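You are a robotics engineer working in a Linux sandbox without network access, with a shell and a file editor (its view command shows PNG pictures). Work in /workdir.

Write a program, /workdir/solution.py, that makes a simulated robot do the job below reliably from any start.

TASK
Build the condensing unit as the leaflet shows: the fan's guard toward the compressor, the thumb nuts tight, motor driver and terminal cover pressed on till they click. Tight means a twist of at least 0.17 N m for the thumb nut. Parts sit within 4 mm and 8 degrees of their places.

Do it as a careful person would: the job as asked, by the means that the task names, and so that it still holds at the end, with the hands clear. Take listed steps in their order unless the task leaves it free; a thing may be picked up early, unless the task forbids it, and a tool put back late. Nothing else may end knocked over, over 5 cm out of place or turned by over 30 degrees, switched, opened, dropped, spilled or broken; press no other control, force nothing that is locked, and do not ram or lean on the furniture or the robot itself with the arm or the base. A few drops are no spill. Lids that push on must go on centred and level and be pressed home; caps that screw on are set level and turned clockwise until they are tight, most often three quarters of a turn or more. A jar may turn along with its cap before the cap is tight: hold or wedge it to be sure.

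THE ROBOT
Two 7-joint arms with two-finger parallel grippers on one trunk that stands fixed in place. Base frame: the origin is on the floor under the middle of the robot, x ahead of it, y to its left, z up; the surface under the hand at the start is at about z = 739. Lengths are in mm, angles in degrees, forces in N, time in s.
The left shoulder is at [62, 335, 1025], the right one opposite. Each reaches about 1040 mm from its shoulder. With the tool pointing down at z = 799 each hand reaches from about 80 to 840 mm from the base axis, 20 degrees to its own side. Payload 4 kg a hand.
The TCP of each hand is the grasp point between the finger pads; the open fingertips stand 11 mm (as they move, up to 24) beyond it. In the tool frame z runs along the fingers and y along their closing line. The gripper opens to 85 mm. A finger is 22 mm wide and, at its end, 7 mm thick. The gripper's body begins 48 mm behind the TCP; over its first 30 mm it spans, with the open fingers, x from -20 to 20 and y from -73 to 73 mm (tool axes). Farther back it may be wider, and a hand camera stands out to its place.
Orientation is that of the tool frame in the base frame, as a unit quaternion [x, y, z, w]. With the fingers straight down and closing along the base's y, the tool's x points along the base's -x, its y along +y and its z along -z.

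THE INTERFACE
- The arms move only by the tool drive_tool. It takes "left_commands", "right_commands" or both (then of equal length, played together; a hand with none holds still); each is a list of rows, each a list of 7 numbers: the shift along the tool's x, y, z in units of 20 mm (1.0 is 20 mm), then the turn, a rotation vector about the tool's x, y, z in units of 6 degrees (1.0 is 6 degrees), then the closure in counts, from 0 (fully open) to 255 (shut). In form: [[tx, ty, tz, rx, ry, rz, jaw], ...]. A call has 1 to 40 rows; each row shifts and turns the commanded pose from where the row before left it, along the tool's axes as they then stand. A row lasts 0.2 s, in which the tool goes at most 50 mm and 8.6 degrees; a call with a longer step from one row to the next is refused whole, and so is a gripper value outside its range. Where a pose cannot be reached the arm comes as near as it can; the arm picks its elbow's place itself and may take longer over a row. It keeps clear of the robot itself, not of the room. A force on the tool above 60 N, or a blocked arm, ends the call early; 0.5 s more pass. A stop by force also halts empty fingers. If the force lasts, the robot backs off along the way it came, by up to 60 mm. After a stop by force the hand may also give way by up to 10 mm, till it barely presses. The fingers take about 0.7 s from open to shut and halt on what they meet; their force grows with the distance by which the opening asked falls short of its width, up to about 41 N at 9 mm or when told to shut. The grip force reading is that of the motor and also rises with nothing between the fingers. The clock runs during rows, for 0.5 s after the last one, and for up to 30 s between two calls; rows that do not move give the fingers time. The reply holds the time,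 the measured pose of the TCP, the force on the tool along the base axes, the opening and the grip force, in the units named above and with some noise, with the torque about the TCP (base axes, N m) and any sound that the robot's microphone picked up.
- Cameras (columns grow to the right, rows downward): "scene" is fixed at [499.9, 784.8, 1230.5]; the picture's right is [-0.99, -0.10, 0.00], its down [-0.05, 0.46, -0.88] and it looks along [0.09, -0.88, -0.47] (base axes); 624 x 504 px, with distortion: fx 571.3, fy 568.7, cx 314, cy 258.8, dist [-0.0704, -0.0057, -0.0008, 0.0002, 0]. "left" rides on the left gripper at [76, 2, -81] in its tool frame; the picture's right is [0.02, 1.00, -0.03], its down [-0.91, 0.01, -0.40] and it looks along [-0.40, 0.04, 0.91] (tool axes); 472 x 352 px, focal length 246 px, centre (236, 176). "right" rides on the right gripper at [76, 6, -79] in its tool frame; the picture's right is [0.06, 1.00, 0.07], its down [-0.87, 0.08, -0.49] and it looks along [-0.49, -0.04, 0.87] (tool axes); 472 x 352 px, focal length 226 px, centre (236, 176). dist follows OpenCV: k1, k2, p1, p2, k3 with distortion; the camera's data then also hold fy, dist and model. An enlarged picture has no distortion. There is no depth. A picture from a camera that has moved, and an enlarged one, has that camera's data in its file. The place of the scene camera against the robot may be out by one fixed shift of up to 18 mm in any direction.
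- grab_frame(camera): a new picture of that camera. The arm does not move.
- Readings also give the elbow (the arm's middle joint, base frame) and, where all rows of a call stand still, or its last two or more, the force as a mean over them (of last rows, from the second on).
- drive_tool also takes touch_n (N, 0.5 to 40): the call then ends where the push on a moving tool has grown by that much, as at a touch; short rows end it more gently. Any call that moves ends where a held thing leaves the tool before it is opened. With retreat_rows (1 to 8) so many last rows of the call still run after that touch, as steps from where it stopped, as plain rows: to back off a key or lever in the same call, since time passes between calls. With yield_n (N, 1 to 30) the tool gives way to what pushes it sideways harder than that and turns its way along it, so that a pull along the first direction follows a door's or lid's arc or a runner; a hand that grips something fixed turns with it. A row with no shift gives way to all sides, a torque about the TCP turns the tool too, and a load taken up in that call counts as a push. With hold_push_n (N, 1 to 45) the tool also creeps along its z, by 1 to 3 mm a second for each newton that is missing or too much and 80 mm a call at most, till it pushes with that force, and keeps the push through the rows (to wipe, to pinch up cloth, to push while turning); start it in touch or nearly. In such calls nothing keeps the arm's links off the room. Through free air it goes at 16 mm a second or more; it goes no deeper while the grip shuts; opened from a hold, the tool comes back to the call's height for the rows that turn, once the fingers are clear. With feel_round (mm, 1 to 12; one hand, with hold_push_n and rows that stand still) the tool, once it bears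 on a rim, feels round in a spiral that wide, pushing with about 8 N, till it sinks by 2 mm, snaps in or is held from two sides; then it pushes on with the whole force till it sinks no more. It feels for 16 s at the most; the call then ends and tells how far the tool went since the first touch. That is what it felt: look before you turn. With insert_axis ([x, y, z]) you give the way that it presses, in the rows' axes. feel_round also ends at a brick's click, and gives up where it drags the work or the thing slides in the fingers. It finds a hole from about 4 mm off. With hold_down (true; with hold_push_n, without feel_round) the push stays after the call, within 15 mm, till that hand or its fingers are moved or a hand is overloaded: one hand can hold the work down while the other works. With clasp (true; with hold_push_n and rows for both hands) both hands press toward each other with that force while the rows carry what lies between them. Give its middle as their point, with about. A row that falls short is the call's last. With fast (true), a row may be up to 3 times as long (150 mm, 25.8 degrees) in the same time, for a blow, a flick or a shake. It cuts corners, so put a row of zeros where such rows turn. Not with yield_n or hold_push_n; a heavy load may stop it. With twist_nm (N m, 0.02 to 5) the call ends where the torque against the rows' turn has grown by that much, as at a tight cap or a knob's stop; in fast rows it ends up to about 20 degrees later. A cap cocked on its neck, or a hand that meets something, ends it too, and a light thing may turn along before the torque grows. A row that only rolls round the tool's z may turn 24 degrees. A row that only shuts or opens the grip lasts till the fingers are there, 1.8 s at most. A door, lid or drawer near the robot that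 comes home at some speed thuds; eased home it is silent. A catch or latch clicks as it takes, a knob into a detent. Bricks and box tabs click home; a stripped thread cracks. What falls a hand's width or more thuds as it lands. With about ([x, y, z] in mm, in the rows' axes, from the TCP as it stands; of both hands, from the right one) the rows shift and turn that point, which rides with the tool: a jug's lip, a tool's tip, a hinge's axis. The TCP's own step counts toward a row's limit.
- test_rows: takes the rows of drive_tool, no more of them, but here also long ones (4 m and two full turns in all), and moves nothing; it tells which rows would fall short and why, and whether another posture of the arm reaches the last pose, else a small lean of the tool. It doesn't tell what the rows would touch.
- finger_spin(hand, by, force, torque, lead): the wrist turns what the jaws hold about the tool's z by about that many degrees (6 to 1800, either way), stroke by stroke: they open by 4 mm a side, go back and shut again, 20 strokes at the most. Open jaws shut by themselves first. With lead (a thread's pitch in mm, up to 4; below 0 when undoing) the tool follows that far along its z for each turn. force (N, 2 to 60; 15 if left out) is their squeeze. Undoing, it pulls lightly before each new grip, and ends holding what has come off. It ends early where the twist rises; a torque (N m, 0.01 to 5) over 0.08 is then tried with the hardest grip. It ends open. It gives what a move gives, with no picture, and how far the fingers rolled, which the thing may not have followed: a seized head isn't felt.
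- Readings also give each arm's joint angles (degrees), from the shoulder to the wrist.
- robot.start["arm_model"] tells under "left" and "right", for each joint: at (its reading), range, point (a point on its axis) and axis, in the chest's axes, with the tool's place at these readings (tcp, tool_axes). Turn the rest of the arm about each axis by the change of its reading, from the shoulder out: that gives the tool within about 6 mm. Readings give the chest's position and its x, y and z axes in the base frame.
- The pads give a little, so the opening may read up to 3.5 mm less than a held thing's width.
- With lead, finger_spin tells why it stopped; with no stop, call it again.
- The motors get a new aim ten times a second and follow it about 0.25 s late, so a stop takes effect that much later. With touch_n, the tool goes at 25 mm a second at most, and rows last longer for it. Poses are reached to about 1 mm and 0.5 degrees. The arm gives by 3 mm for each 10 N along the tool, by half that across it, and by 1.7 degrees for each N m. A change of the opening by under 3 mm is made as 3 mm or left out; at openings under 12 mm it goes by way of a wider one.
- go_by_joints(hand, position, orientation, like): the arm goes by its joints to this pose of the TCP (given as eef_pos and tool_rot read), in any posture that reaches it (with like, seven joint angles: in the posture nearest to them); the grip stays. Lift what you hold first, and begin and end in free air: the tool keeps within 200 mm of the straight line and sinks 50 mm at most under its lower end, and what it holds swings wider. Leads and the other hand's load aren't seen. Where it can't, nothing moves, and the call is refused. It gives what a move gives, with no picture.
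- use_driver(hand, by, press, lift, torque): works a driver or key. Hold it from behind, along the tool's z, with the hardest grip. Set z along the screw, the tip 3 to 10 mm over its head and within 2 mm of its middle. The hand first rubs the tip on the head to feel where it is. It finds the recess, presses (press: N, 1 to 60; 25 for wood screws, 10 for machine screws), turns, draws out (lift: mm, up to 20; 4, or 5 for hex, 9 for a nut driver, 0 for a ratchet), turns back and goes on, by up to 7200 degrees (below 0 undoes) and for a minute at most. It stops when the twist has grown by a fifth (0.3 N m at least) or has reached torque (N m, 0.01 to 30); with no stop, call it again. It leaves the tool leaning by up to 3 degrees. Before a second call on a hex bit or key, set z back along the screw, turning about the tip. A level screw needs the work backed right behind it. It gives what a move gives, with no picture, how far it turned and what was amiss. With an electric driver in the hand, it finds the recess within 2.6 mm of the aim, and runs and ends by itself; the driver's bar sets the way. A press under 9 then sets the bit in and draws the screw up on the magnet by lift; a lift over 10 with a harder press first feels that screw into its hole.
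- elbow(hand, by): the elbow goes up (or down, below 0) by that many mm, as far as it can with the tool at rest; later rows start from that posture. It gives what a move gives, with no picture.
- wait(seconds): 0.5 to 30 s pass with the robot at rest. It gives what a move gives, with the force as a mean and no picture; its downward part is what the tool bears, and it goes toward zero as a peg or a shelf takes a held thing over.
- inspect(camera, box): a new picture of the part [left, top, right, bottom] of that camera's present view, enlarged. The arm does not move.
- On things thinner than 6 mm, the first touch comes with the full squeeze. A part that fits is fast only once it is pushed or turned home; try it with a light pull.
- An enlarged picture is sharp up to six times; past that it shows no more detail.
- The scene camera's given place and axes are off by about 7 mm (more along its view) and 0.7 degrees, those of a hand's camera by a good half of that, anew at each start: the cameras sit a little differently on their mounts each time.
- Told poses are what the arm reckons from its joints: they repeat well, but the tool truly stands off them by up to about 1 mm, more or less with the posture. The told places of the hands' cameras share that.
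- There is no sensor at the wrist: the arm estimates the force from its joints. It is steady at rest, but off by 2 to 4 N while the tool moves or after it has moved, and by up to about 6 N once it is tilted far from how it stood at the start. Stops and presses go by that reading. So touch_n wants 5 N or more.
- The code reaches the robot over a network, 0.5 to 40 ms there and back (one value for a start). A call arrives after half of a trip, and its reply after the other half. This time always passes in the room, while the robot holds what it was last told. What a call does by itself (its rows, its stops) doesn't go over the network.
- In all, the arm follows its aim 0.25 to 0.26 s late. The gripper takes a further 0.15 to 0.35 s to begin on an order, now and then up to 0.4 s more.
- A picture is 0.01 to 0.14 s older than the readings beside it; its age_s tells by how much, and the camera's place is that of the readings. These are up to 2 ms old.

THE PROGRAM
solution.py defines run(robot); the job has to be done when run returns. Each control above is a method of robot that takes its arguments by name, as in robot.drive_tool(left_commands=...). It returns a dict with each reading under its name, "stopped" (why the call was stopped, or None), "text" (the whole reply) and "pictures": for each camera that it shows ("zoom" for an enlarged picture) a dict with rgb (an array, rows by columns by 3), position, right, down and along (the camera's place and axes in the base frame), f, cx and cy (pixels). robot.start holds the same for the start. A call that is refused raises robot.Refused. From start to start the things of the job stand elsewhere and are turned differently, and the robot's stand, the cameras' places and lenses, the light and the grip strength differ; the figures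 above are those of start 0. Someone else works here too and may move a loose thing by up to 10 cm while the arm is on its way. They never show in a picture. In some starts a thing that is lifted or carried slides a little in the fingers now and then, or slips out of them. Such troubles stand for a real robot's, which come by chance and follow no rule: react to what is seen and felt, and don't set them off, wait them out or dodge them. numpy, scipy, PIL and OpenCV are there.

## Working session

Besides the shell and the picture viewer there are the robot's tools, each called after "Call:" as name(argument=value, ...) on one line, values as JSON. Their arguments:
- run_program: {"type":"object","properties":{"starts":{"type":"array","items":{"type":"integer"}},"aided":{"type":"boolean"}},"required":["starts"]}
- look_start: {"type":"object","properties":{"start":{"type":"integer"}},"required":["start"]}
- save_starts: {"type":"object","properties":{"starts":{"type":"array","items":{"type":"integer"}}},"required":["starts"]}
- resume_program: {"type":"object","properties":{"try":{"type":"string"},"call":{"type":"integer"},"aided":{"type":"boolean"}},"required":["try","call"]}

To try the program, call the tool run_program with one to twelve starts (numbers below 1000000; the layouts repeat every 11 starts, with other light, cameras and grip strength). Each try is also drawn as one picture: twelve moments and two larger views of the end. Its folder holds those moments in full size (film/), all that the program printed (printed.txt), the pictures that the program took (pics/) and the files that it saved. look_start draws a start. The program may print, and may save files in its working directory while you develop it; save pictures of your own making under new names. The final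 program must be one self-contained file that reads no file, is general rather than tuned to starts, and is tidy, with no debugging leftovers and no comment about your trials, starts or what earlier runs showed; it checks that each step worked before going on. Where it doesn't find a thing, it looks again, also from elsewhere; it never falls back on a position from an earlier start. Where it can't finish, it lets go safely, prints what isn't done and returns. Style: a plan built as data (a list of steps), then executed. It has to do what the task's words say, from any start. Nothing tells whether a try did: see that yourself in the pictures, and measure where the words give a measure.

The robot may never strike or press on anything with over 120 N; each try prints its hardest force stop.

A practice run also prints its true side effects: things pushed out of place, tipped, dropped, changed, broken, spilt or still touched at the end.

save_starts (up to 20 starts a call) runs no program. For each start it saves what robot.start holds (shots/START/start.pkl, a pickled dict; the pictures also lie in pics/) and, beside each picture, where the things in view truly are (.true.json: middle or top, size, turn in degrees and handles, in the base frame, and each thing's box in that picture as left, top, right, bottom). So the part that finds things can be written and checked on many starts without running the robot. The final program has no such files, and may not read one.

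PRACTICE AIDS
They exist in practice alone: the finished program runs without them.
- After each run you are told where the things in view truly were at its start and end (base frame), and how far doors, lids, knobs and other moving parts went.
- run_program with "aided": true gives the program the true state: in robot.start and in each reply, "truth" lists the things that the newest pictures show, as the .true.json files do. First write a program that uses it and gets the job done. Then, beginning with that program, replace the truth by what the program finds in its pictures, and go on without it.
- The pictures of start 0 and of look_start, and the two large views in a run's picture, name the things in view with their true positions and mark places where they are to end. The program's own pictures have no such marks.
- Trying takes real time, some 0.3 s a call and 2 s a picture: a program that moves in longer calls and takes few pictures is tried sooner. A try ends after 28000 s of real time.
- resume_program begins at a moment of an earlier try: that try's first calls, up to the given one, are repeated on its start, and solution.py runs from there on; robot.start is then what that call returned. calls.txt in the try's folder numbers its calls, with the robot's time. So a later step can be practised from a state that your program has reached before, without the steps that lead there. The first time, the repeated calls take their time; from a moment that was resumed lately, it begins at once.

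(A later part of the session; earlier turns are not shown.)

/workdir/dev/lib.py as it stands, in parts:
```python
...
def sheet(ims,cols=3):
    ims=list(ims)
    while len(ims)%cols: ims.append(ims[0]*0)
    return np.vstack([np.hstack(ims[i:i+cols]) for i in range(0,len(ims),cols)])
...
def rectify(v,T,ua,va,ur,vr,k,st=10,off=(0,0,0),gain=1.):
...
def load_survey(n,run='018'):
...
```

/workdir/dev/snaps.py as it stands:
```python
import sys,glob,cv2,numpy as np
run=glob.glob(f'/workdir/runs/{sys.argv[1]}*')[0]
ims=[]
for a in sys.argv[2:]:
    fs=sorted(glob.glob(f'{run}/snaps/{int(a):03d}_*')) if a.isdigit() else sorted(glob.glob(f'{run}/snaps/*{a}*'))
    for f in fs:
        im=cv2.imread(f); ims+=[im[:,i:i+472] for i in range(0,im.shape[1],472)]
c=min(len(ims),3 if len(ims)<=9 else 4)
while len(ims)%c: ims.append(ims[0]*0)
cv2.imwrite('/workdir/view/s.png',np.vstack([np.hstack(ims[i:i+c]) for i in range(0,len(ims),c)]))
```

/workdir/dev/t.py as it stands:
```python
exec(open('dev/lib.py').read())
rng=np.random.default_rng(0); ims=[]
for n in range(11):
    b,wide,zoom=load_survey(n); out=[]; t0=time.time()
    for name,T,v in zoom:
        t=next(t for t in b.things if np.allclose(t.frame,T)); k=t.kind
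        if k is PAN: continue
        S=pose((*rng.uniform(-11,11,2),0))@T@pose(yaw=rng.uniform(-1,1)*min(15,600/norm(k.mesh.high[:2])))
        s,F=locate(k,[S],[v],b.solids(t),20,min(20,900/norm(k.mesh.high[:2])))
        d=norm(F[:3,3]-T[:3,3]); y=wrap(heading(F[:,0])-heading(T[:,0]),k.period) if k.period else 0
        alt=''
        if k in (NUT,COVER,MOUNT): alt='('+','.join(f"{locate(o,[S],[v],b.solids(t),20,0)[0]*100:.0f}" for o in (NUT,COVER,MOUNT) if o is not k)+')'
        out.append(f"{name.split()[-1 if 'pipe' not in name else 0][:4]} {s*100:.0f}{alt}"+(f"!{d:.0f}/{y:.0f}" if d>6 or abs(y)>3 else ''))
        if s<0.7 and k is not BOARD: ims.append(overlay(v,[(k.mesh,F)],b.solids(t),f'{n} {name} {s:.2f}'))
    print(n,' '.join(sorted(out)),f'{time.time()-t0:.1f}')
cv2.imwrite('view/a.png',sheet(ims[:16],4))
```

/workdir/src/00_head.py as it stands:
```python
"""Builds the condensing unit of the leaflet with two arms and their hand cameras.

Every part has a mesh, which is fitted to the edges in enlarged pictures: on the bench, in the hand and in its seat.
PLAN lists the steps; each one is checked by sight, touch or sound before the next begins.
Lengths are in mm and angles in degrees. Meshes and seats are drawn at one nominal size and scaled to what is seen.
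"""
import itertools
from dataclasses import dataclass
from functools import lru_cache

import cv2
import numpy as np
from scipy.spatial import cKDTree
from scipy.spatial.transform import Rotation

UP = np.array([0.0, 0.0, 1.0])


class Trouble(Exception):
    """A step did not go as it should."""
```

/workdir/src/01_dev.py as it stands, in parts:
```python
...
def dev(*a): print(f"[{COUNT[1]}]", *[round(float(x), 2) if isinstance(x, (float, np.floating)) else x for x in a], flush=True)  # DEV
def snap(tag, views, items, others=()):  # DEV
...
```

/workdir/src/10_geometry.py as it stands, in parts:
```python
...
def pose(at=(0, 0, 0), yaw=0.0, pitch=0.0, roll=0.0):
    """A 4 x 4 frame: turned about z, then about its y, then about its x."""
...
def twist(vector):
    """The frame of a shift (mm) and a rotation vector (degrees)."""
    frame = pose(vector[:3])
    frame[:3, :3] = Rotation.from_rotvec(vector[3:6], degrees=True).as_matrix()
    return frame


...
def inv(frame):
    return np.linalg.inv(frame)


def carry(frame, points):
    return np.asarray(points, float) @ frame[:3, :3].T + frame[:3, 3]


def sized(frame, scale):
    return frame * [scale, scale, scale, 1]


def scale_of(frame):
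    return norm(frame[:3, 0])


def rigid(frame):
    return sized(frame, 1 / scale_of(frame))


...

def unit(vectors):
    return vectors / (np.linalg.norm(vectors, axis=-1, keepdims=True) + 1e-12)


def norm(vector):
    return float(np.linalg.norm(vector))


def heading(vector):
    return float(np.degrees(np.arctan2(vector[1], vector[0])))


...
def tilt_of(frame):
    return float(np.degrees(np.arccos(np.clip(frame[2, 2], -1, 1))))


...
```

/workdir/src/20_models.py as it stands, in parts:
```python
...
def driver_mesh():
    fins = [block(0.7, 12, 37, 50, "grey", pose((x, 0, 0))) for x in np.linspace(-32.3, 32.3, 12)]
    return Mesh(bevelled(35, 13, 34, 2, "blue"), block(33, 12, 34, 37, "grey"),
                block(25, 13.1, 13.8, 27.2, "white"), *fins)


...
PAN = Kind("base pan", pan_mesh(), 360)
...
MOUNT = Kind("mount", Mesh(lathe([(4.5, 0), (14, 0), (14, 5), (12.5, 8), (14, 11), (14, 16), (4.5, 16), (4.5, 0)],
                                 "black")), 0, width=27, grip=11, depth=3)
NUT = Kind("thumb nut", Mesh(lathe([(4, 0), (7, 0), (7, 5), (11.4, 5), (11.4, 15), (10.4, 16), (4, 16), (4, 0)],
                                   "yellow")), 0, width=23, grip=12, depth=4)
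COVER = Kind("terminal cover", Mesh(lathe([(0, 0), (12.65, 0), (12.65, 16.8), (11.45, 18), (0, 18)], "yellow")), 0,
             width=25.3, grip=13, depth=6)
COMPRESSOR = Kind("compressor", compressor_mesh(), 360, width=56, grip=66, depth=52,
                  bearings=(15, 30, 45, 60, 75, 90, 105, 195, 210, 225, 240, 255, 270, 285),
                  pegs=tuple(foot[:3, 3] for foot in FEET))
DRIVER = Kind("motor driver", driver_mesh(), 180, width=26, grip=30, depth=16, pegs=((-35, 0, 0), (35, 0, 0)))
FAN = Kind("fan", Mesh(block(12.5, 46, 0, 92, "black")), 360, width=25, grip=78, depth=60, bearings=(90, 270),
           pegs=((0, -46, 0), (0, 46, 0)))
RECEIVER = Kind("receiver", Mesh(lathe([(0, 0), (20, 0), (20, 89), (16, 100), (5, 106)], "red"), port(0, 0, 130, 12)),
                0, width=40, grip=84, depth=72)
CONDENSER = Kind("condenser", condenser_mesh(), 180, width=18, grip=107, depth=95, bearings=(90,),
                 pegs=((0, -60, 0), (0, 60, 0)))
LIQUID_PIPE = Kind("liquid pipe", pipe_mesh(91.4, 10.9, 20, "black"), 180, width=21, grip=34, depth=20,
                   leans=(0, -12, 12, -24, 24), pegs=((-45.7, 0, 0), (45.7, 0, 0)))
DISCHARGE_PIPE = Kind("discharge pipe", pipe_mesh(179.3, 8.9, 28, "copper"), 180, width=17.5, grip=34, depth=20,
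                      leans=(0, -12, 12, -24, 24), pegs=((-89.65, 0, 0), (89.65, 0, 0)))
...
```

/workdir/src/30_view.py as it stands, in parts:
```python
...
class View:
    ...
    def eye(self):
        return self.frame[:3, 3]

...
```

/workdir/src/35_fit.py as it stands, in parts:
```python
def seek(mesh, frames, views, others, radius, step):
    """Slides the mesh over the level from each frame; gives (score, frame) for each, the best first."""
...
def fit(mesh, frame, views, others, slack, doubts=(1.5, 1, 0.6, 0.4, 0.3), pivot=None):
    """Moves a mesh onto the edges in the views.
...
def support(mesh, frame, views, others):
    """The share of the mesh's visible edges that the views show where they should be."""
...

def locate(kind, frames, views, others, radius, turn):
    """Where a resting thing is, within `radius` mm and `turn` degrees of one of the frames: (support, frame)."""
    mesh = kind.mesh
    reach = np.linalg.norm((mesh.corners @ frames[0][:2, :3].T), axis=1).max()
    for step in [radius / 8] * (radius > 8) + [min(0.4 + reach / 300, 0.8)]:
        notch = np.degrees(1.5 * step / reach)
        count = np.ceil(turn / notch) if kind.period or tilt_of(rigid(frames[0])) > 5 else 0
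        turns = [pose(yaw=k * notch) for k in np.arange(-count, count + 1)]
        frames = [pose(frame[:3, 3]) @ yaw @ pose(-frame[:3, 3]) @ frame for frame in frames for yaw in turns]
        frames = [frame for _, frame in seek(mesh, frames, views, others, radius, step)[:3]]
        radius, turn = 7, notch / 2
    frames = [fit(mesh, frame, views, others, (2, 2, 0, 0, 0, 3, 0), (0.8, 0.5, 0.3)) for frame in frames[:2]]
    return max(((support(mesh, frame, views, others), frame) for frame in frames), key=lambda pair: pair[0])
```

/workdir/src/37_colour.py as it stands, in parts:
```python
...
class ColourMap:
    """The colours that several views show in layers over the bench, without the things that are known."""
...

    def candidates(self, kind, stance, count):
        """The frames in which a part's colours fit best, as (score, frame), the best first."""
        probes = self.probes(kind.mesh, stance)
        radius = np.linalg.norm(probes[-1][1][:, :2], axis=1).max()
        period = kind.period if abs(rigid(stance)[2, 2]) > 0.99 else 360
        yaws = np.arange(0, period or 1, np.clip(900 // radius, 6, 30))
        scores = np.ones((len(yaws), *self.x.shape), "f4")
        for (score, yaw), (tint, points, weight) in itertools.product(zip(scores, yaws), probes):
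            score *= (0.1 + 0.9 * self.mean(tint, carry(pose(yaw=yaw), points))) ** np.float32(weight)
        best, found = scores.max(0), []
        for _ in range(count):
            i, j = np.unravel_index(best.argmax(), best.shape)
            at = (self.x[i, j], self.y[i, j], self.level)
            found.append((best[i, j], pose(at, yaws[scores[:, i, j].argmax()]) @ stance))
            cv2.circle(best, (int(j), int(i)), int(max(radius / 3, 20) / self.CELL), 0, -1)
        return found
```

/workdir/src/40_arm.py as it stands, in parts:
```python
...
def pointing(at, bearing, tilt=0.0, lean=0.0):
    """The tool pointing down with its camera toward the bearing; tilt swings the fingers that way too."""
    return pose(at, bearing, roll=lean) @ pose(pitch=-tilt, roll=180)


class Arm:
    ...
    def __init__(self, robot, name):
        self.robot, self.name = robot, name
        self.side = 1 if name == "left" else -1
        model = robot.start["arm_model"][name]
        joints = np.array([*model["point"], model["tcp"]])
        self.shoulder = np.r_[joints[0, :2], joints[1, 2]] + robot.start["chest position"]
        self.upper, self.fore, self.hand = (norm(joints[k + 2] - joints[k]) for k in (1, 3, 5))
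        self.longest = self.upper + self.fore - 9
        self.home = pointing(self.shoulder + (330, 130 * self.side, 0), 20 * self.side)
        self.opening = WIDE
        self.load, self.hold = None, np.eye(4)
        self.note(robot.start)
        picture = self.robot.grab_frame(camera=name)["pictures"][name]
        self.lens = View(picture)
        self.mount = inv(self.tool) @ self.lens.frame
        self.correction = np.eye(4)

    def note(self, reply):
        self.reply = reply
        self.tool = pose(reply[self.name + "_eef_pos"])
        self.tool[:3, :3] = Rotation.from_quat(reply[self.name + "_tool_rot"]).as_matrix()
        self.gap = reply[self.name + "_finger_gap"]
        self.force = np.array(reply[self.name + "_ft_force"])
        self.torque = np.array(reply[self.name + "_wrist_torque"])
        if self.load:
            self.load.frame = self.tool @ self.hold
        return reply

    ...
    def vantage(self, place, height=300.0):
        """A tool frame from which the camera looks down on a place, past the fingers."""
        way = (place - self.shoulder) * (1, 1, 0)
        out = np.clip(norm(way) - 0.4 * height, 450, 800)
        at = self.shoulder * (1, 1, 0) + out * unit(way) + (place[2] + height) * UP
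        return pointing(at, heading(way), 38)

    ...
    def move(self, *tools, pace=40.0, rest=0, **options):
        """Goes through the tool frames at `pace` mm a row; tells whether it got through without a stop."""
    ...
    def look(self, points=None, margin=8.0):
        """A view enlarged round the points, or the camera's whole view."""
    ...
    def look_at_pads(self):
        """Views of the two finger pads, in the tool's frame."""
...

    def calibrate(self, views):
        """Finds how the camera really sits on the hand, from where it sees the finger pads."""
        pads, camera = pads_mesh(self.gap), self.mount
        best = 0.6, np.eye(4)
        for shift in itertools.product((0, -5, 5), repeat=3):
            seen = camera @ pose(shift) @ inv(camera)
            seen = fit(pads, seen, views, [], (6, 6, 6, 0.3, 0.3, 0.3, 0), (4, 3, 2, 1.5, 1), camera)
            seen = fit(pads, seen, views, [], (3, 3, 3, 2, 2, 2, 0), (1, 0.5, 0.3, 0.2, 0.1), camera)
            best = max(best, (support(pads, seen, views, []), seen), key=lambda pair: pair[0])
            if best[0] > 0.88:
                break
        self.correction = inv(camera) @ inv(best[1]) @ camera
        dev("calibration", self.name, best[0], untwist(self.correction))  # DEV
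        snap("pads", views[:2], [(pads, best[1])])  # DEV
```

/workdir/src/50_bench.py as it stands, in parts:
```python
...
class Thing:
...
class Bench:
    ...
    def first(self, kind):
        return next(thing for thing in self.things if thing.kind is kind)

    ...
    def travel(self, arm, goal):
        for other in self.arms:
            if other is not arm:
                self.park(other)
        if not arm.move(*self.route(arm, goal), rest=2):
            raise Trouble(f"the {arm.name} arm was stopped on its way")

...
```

View /workdir/view/a.png

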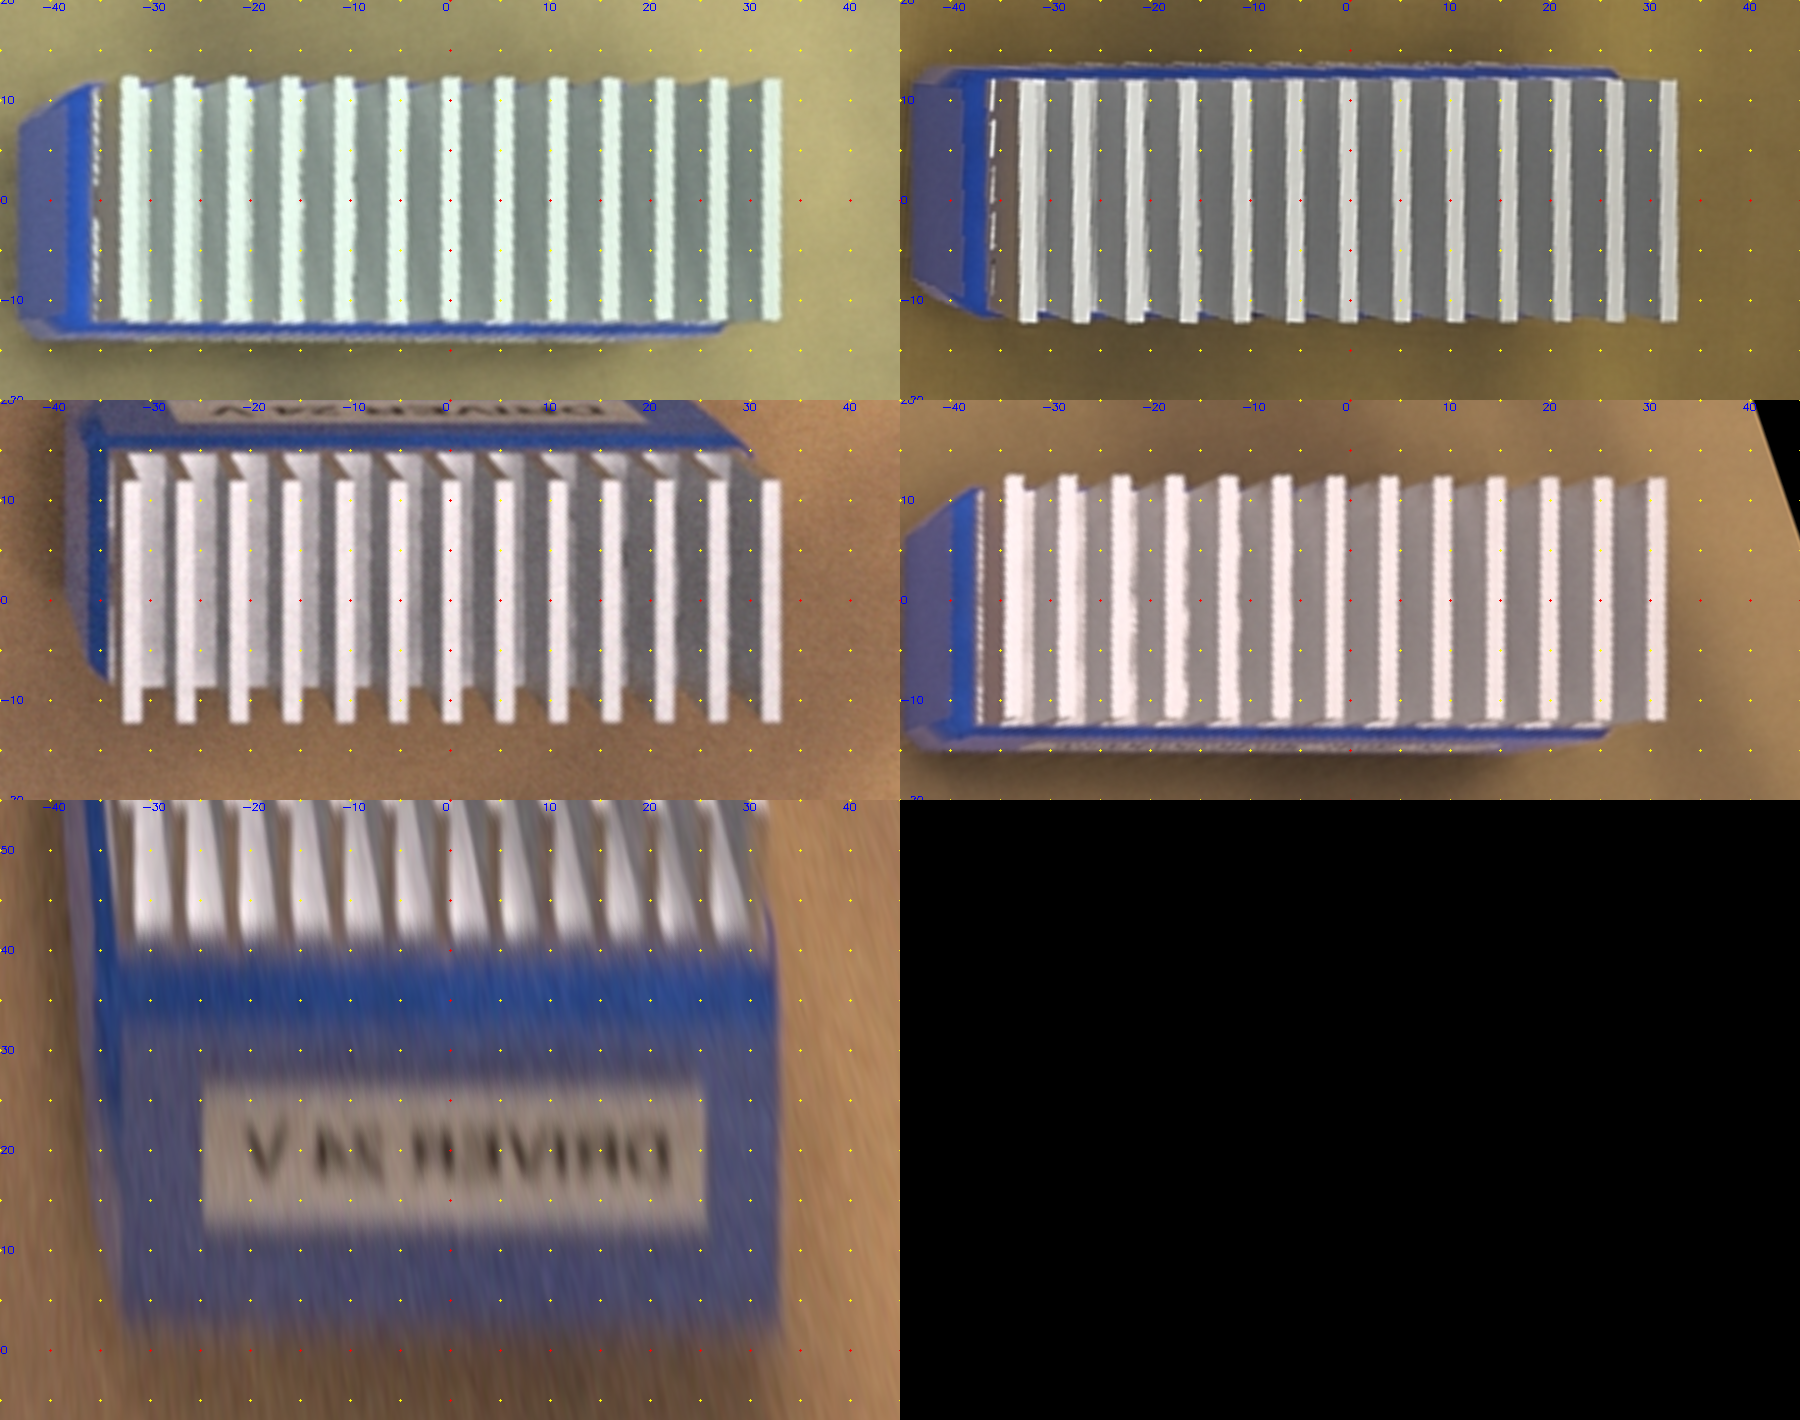

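```bash
cd /workdir && sed -i 's/block(0.7, 12, 37, 50, "grey", pose((x, 0, 0))) for x in np.linspace(-32.3, 32.3, 12)/block(0.85, 12, 37, 50, "grey", pose((x, 0, 0))) for x in np.linspace(-32, 32, 13)/' src/20_models.py && cat > dev/t2.py <<'E'
exec(open('dev/lib.py').read())
ims=[]
for n in (1,3,6,10):
    b,wide,zoom=load_survey(n)
    for name,T,v in zoom:
        if name==NUT.name:
            s,F=locate(NUT,[T],[v],[],8,5)
            ims.append(rectify(v,F,0,1,(-18,18),(18,-18),12,2,(0,0,16)))
cv2.imwrite('view/a.png',sheet(ims,4))
E
python3 dev/t2.py; ls runs/012_start0/snaps; python3 dev/snaps.py 012 1 2 3 5
```

```text
001_93_thumb_nut.png
002_98_held.png
003_101_held.png
004_103_base_pan.png
005_109_held.png
006_111_spun.png
007_113_spun.png
008_115_spun.png
009_117_spun.png
```

View /workdir/view/a.png

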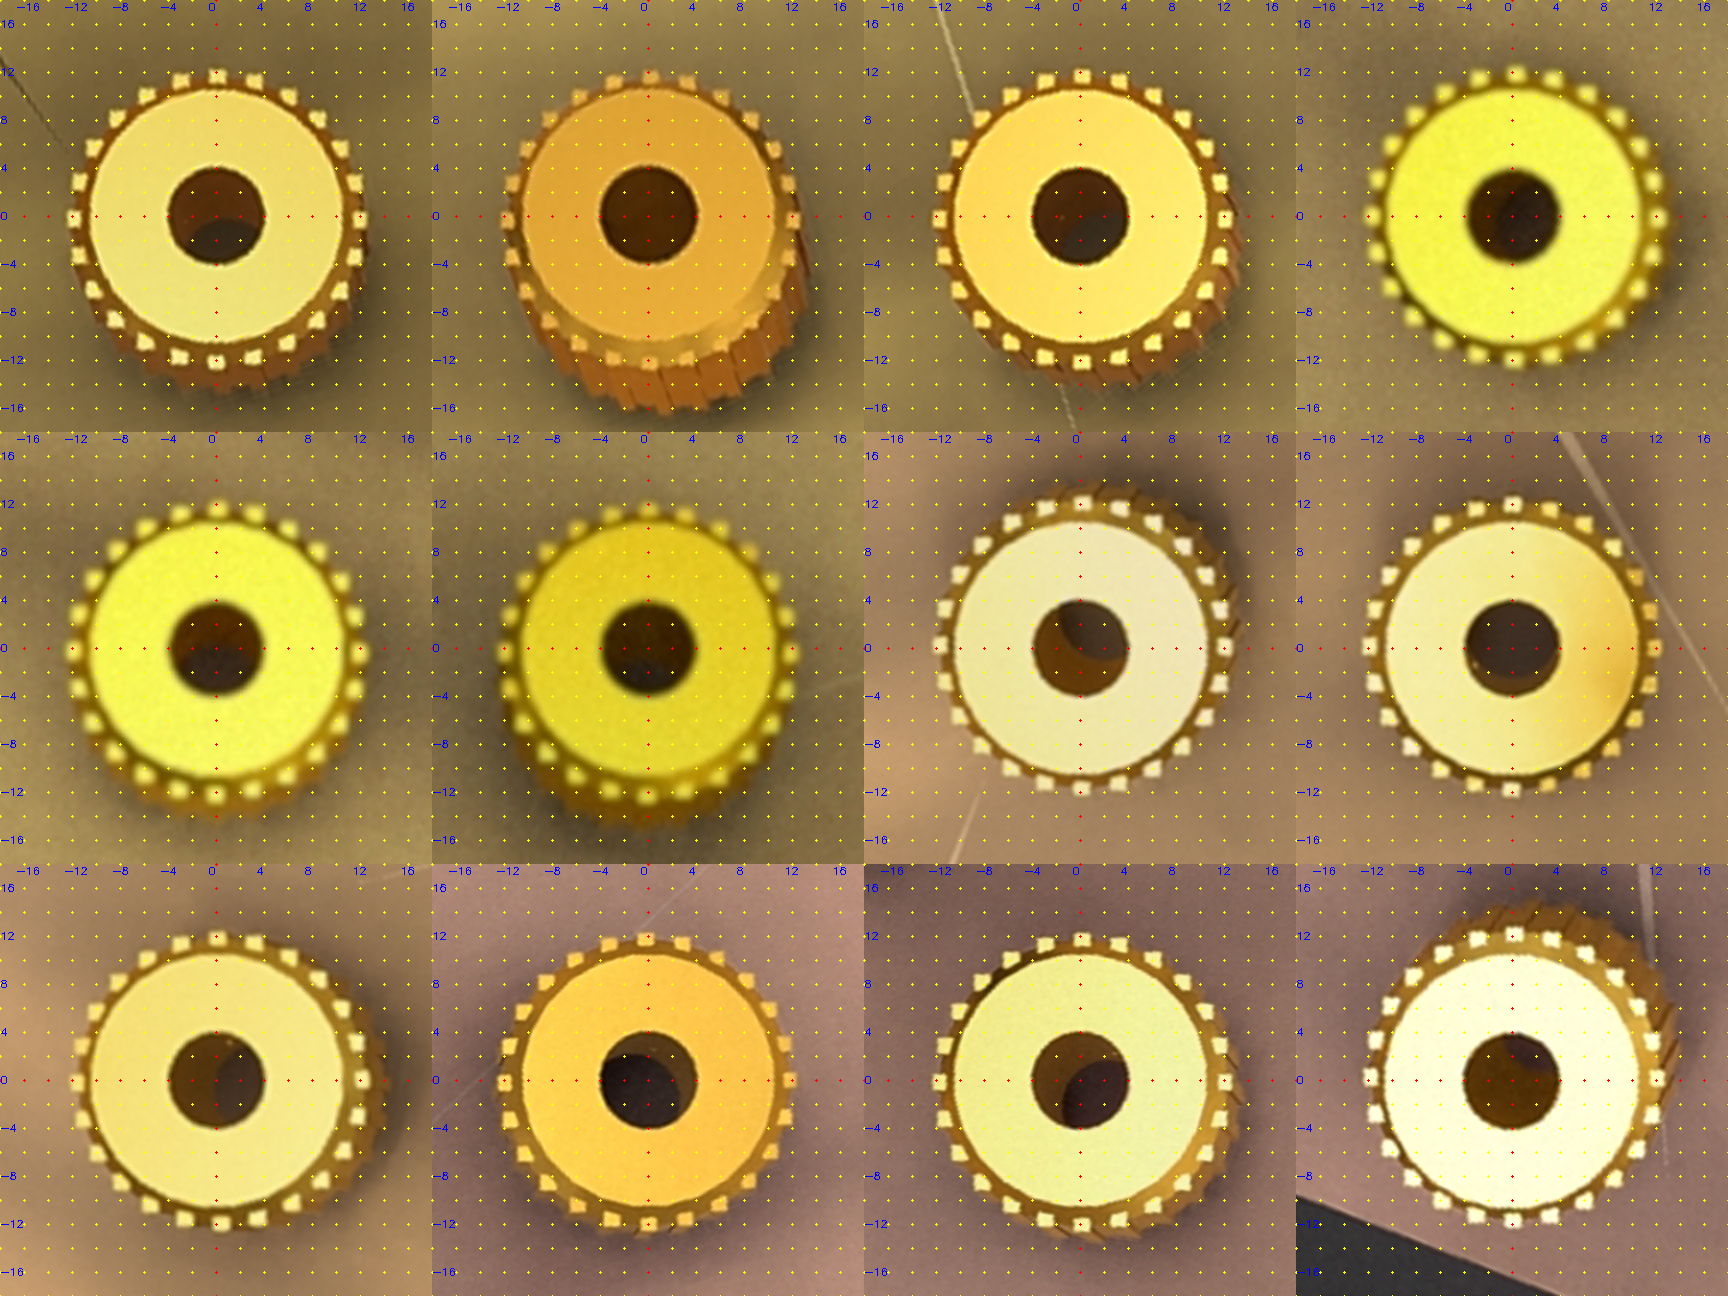

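View /workdir/view/s.png

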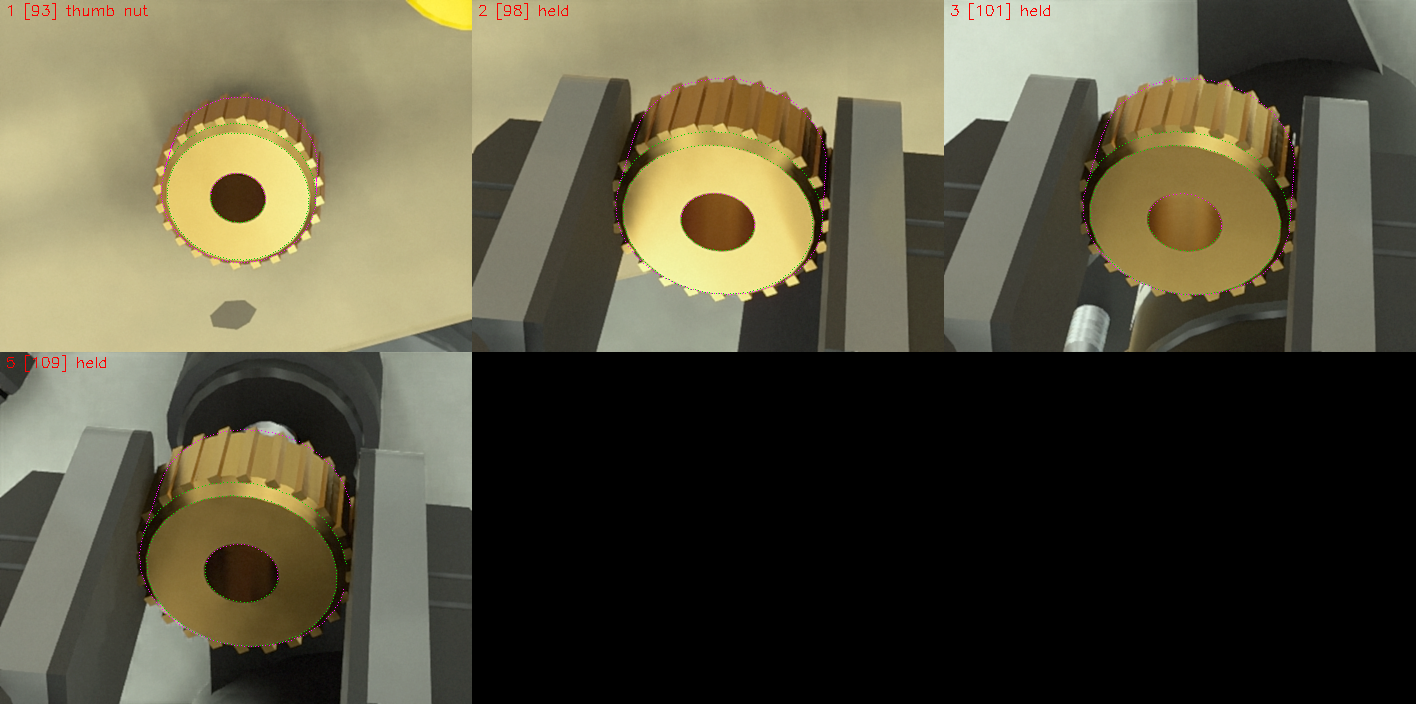

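```bash
cd /workdir && python3 - <<'E'
s=open('src/20_models.py').read()
s=s.replace('(11.4, 5), (11.4, 15), (10.4, 16)','(11.9, 5), (11.9, 14.6), (10.6, 16)').replace('width=23, grip=12','width=24.5, grip=12')
open('src/20_models.py','w').write(s)
E
sed -i 's/if s<0.7 and k is not BOARD/if 0<s<0.84/' dev/t.py; python3 dev/t.py
```

```text
0 boar 93 comp 81 cond 88 cove 93(37,37) disc 95 driv 97 fan 94 liqu 95 moun 94(26,42) moun 94(34,39) moun 95(30,35) nut 0(0,0)!29/0 nut 88(57,34) nut 91(42,41) rece 95 5.2
1 boar 97 comp 84 cond 90 cove 89(43,27) disc 90 driv 96 fan 96 liqu 87 moun 95(30,33) moun 95(31,34) moun 96(30,35) nut 83(58,31) nut 87(50,35) nut 87(51,23) rece 97 5.2
2 boar 98 comp 83 cond 90 cove 94(66,36) disc 93 driv 95 fan 92 liqu 93 moun 87(29,33) moun 93(23,24) moun 95(27,36) nut 77(40,32) nut 90(37,35) nut 92(46,41) rece 95 5.2
3 boar 78 comp 83 cond 91 cove 80(35,34) disc 96 driv 87 fan 90 liqu 94 moun 84(28,29) moun 90(29,35) moun 94(38,39) nut 78(50,28) nut 83(47,33) nut 87(47,31) rece 96 5.8
4 boar 79 comp 84 cond 88 cove 96(59,35) disc 95 driv 97 fan 96 liqu 93 moun 86(23,24) moun 93(25,35) moun 95(32,39) nut 79(58,39) nut 82(58,52) nut 88(59,31) rece 91 5.1
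5 boar 76 comp 76 cond 92 cove 92(62,37) disc 89 driv 89 fan 97 liqu 95 moun 89(25,37) moun 89(33,35) moun 94(26,39) nut 75(41,49) nut 79(49,39) nut 80(52,47) rece 95 5.8
6 boar 78 comp 82 cond 87 cove 96(63,29) disc 90 driv 90 fan 97 liqu 96 moun 88(24,25) moun 96(17,20) moun 96(31,33) nut 77(48,44) nut 81(42,33) nut 85(65,34) rece 95 5.4
7 boar 82 comp 82 cond 90 cove 95(62,31) disc 96 driv 90 fan 87 liqu 95 moun 91(26,39) moun 92(29,29) moun 93(21,28) nut 73(55,31) nut 75(53,35) nut 79(38,30) rece 97 4.8
8 boar 56 comp 84 cond 86 cove 97(61,32) disc 96 driv 93 fan 97 liqu 94 moun 91(22,35) moun 96(23,29) moun 96(24,31) nut 86(50,35) nut 87(46,34) nut 89(47,41) rece 94 5.0
9 boar 73 comp 78 cond 88 cove 94(51,33) disc 96 driv 95 fan 94 liqu 94 moun 90(20,27) moun 95(27,32) moun 96(24,26) nut 89(57,37) nut 90(68,38) nut 92(45,44) rece 96 5.1
10 boar 96 comp 82 cond 89 cove 91(52,36) disc 96 driv 0!23/-20 fan 97 liqu 95 moun 94(17,22) moun 94(27,30) moun 96(23,27) nut 73(38,34) nut 82(38,31) nut 86(57,31) rece 95 3.7
```

```bash
cd /workdir && python3 - <<'E'
s=open('src/35_fit.py').read()
a=s.index('def locate(')
s=s[:a]+'''def locate(kind, frames, views, others, radius, turn):
    """Where a resting thing is, within `radius` mm and `turn` degrees of one of the frames: (support, frame)."""
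    mesh = kind.mesh
    reach = np.linalg.norm(mesh.corners @ frames[0][:2, :3].T, axis=1).max()
    for step in [radius / 8] * (radius > 8) + [min(0.4 + reach / 300, 0.8)]:
        notch = np.degrees(1.5 * step / reach)
        count = np.ceil(turn / notch) if kind.period or tilt_of(frames[0]) > 5 else 0
        frames = [turned(frame, k * notch) for frame in frames for k in np.arange(-count, count + 1)]
        frames = [frame for _, frame in seek(mesh, frames, views, others, radius, step)[:3]]
        radius, turn = 7, notch / 2
    frames = [fit(mesh, frame, views, others, (2, 2, 0, 0, 0, 3, 0), (0.8, 0.5, 0.3)) for frame in frames[:2]]
    return best_of(mesh, frames, views, others)


def best_of(mesh, frames, views, others):
    return max(((support(mesh, frame, views, others), frame) for frame in frames), key=lambda pair: pair[0])
'''
open('src/35_fit.py','w').write(s)
s=open('src/10_geometry.py').read()
s=s.replace('''def unit(vectors):''','''def turned(frame, yaw):
    """The frame, turned about the vertical through its origin."""
    return pose(frame[:3, 3], yaw) @ pose(-frame[:3, 3]) @ frame


def unit(vectors):''').replace("np.clip(frame[2, 2], -1, 1)","np.clip(frame[2, 2] / scale_of(frame), -1, 1)")
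open('src/10_geometry.py','w').write(s)

s=open('src/40_arm.py').read()
s=s.replace('''        self.load, self.hold = None, np.eye(4)
''','''        self.load, self.hold = None, np.eye(4)
        self.clicked = False
''').replace('''        self.correction = np.eye(4)

    def note''','''        self.correction = np.eye(4)
        self.views = []

    def note''').replace('''        if self.load:
            self.load.frame''','''        self.clicked |= bool(re.search("heard.*(snap|click)", reply["text"]))
        if self.load:
            self.load.frame''').replace('''        self.correction = inv(camera) @ inv(best[1]) @ camera
''','''        self.correct(inv(camera) @ inv(best[1]) @ camera)
''').replace('''    def calibrate(self''','''    def correct(self, change):
        """Moves the camera on the hand, in the views that are kept too."""
        self.correction = self.correction @ change
        for view in self.views:
            view.frame = view.frame @ change

    def calibrate(self''')
open('src/40_arm.py','w').write(s)
s=open('src/00_head.py').read()
s=s.replace("import itertools\n","import itertools\nimport re\n")
open('src/00_head.py','w').write(s)
s=open('src/37_colour.py').read()
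s=s.replace('''    def candidates(self, kind, stance, count):
        """The frames in which a part's colours fit best, as (score, frame), the best first."""''','''    def candidates(self, kind, stance, count, hints=()):
        """The frames in which a part's colours fit best, as (score, frame); places near the hints are favoured."""''').replace('''        best, found = scores.max(0), []
''','''        best, found = scores.max(0), []
        for x, y, _ in hints:
            best[np.hypot(self.x - x, self.y - y) > 180] *= 0.4
''')
open('src/37_colour.py','w').write(s)
E
cat > src/55_search.py <<'E'


# ---------------------------------------------------------------- finding things

STOCK = {PAN: 1, COMPRESSOR: 1, DRIVER: 1, RECEIVER: 1, FAN: 1, CONDENSER: 1, LIQUID_PIPE: 1, DISCHARGE_PIPE: 1,
         MOUNT: 3, COVER: 1, NUT: 3}
SMALL = (MOUNT, COVER, NUT)
BOARDED = (RECEIVER, CONDENSER, LIQUID_PIPE, DISCHARGE_PIPE)
POCKET = pose((0, 0, 6))
AREA = (300, -1000), (1100, 1000)


def lacking(bench, kind):
    return STOCK[kind] - len(bench.all(kind))


def survey(bench, bearings, out, calibrate=False):
    """Both arms look over the bench from high up."""
    for arm in bench.arms:
        arm.views, pads = [], []
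        for bearing in np.multiply(bearings, arm.side):
            bench.travel(arm, pointing(arm.shoulder + carry(pose(yaw=bearing), (out, 0, 70)), bearing, 38))
            arm.views.append(arm.look())
            pads += arm.look_at_pads() if calibrate else []
        if calibrate:
            arm.calibrate(pads)


def colour_map(bench):
    return ColourMap([view for arm in bench.arms for view in arm.views], bench.level, *AREA)


def find_pan(bench):
    """Looks for the pan while its size isn't known; tells whether it was found."""
    for _, frame in colour_map(bench).candidates(PAN, np.eye(4), 6):
        views = [bench.overlook(frame[:3, 3]).look(carry(frame, PAN.mesh.corners), 45)]
        frames = [sized(turned(frame, flip + yaw), scale)
                  for flip in (0, 180) for yaw in np.linspace(-12, 12, 11) for scale in (0.92, 0.96, 1, 1.04, 1.08)]
        frames = [fit(PAN.mesh, frame, views, [], (5, 5, 0, 0, 0, 3, 3), (5, 3, 2, 1, 0.6))
                  for _, frame in seek(PAN.mesh, frames, views, [], 45, 5)[:6]]
        share, frame = best_of(PAN.mesh, frames, views, [])
        dev("pan", share, frame[:3, 3], scale_of(frame)); snap("pan", views, [(PAN.mesh, frame)])  # DEV
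        if share > 0.5:
            bench.things.append(Thing(PAN, frame))
            return True
    return False


def triangulate(views, frame):
    """From a far and a near view of the pan: its frame, and the turn that would set the camera right."""
    frames = [fit(PAN.mesh, seek(PAN.mesh, [frame], [view], [], 8, 2)[0][1], [view], [], (5, 5, 9, 1, 1, 3, 0),
                  (3, 2, 1, 0.6, 0.4, 0.3)) for view in views]
    far, near = (carry(inv(rigid(seen)), view.eye)[2] for view, seen in zip(views, frames))
    drop = views[0].eye[2] - views[1].eye[2]
    ratio = drop / (far - near)
    places = [view.eye + ratio * (seen[:3, 3] - view.eye) for view, seen in zip(views, frames)]
    normal = unit(frames[0][:3, 2]) + unit(frames[1][:3, 2]) + 2 * unit(drop * UP + places[0] - places[1])
    return sized(pose(places[1], heading(frames[1][:, 0])), ratio * scale_of(frame)), np.cross(unit(normal), UP)


def gauge(bench):
    """Measures the size of the parts and the height of the bench, and levels both cameras by the pan."""
    pan, frames = bench.first(PAN), []
    for arm in sorted(bench.arms, key=lambda arm: norm(arm.shoulder - pan.at)):
        bench.travel(arm, arm.vantage(pan.at))
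        arm.views.append(arm.look(pan.corners, 10))
        if not arm.move(arm.vantage(pan.at, 140), rest=2):
            raise Trouble("something is in the way over the pan")
        arm.views.append(arm.look(pan.corners, 10))
        _, turn = triangulate(arm.views[-2:], pan.frame)
        camera, pivot = arm.views[-1].frame, pose(arm.tool[:3, 3])
        arm.correct(inv(camera) @ pivot @ twist([0, 0, 0, *np.degrees(turn)]) @ inv(pivot) @ camera)
        frames.append(triangulate(arm.views[-2:], pan.frame)[0])
        dev("gauge", arm.name, np.degrees(turn), frames[-1][:3, 3], 100 * scale_of(frames[-1]))  # DEV
        arm.move(arm.vantage(pan.at))
    mean = np.mean(frames, axis=0)
    bench.level, bench.scale = mean[2, 3], scale_of(mean)
    pan.frame = sized(pose(mean[:3, 3], heading(mean[:, 0])), bench.scale)
E
cat > dev/t2.py <<'E'
exec(open('dev/lib.py').read())
for n in range(11):
    b,wide,zoom=load_survey(n)
    V=[v for name,T,v in zoom if name==PAN.name]; T=b.first(PAN).frame
    e=V[0].eye; k=(e[2]-739)/(e[2]-T[2,3])
    F=sized(pose(e+k*(T[:3,3]-e),heading(T[:,0])),b.scale*k)
    t0=time.time(); G,turn=triangulate(V,F)
    cam,piv=V[1].frame,pose(V[1].covers[0][1][:3,3])
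    C=inv(cam)@piv@twist([0,0,0,*np.degrees(turn)])@inv(piv)@cam
    for v in V: v.frame=v.frame@C
    H,t2=triangulate(V,F)
    print(n,np.degrees(turn)[:2],np.degrees(t2)[:2],G[:3,3]-T[:3,3],H[:3,3]-T[:3,3],round(100*(scale_of(H)-b.scale),2),[round(support(PAN.mesh,H,[v],[]),2) for v in V],round(time.time()-t0,1))
E
python3 dev/t2.py
```

```text
0 [-0.09 -0.02] [-0.1  -0.02] [0.12 0.31 0.91] [0.16 0.08 0.9 ] -0.18 [np.float64(0.74), np.float64(0.78)] 0.4
1 [-0.01  0.04] [-0.01  0.04] [0.53 1.02 1.2 ] [0.44 0.99 1.17] -0.08 [np.float64(0.75), np.float64(0.77)] 0.3
2 [-0.05 -0.01] [-0.05 -0.01] [-0.09 -0.53  0.54] [-0.06 -0.66  0.54] -0.23 [np.float64(0.79), np.float64(0.81)] 0.3
3 [ 0.15 -0.08] [ 0.15 -0.08] [-0.08  0.29  0.88] [0.09 0.69 0.86] -0.39 [np.float64(0.67), np.float64(0.82)] 0.3
4 [ 0.05 -0.09] [ 0.05 -0.1 ] [-0.83  1.22  1.03] [-0.61  1.35  1.09] -0.39 [np.float64(0.57), np.float64(0.79)] 0.3
5 [-0.08  0.1 ] [-0.09  0.1 ] [-0.65 -0.69  1.62] [-0.9  -0.9   1.54] -0.74 [np.float64(0.49), np.float64(0.8)] 0.3
6 [-0.11  0.07] [-0.11  0.07] [ 1.23 -0.53  1.93] [ 1.07 -0.8   1.84] -0.34 [np.float64(0.67), np.float64(0.81)] 0.3
7 [-0.   -0.14] [-0.   -0.15] [ 0.06 -0.17  0.65] [ 0.41 -0.18  0.79] -0.17 [np.float64(0.66), np.float64(0.82)] 0.3
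8 [ 0.02 -0.06] [ 0.02 -0.07] [-1.26 -1.16 -0.04] [-1.1  -1.11  0.  ] -0.08 [np.float64(0.52), np.float64(0.8)] 0.3
9 [ 0.12 -0.07] [ 0.12 -0.07] [-0.51 -0.    0.98] [-0.33  0.29  1.03] -0.39 [np.float64(0.7), np.float64(0.81)] 0.3
10 [ 0.04 -0.06] [ 0.04 -0.07] [-0.98  0.15 -0.53] [-0.82  0.24 -0.47] 0.24 [np.float64(0.72), np.float64(0.76)] 0.3
```

```bash
cd /workdir && sed -i 's/drop \* UP + places\[0\] - places\[1\]/drop * UP + places[1] - places[0]/' src/55_search.py && sed -i 's/round(support(PAN.mesh,H,\[v\],\[\]),2)/round(float(support(PAN.mesh,H,[v],[])),2)/' dev/t2.py && python3 dev/t2.py
```

```text
0 [-0.04  0.14] [-0.  0.] [0.12 0.31 0.91] [-0.22  0.21  0.78] -0.19 [0.81, 0.79] 0.4
1 [0.02 0.04] [0. 0.] [0.53 1.02 1.2 ] [0.43 1.07 1.17] -0.09 [0.75, 0.77] 0.4
2 [ 0.06 -0.09] [ 0. -0.] [-0.09 -0.53  0.54] [ 0.12 -0.39  0.65] -0.23 [0.79, 0.82] 0.4
3 [0.07 0.02] [0. 0.] [-0.08  0.29  0.88] [-0.14  0.45  0.86] -0.41 [0.73, 0.82] 0.4
4 [-0.31 -0.13] [-0. -0.] [-0.83  1.22  1.03] [-0.51  0.46  1.19] -0.36 [0.75, 0.85] 0.3
5 [ 0.04 -0.17] [-0.   -0.01] [-0.65 -0.69  1.62] [-0.24 -0.59  1.81] -0.72 [0.74, 0.79] 0.3
6 [0.08 0.07] [-0.  0.] [ 1.23 -0.53  1.93] [ 1.06 -0.34  1.84] -0.31 [0.76, 0.82] 0.3
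7 [0.03 0.01] [-0.  0.] [ 0.06 -0.17  0.65] [ 0.04 -0.09  0.62] -0.17 [0.77, 0.83] 0.3
8 [ 0.31 -0.47] [ 0.   -0.01] [-1.26 -1.16 -0.04] [-0.12 -0.39  0.23] -0.09 [0.76, 0.84] 0.4
9 [ 0.33 -0.23] [ 0.02 -0.01] [-0.51 -0.    0.98] [0.05 0.81 1.19] -0.41 [0.72, 0.8] 0.3
10 [-0.06 -0.27] [-0.   -0.01] [-0.98  0.15 -0.53] [-0.31  0.01 -0.33] 0.25 [0.75, 0.75] 0.3
```

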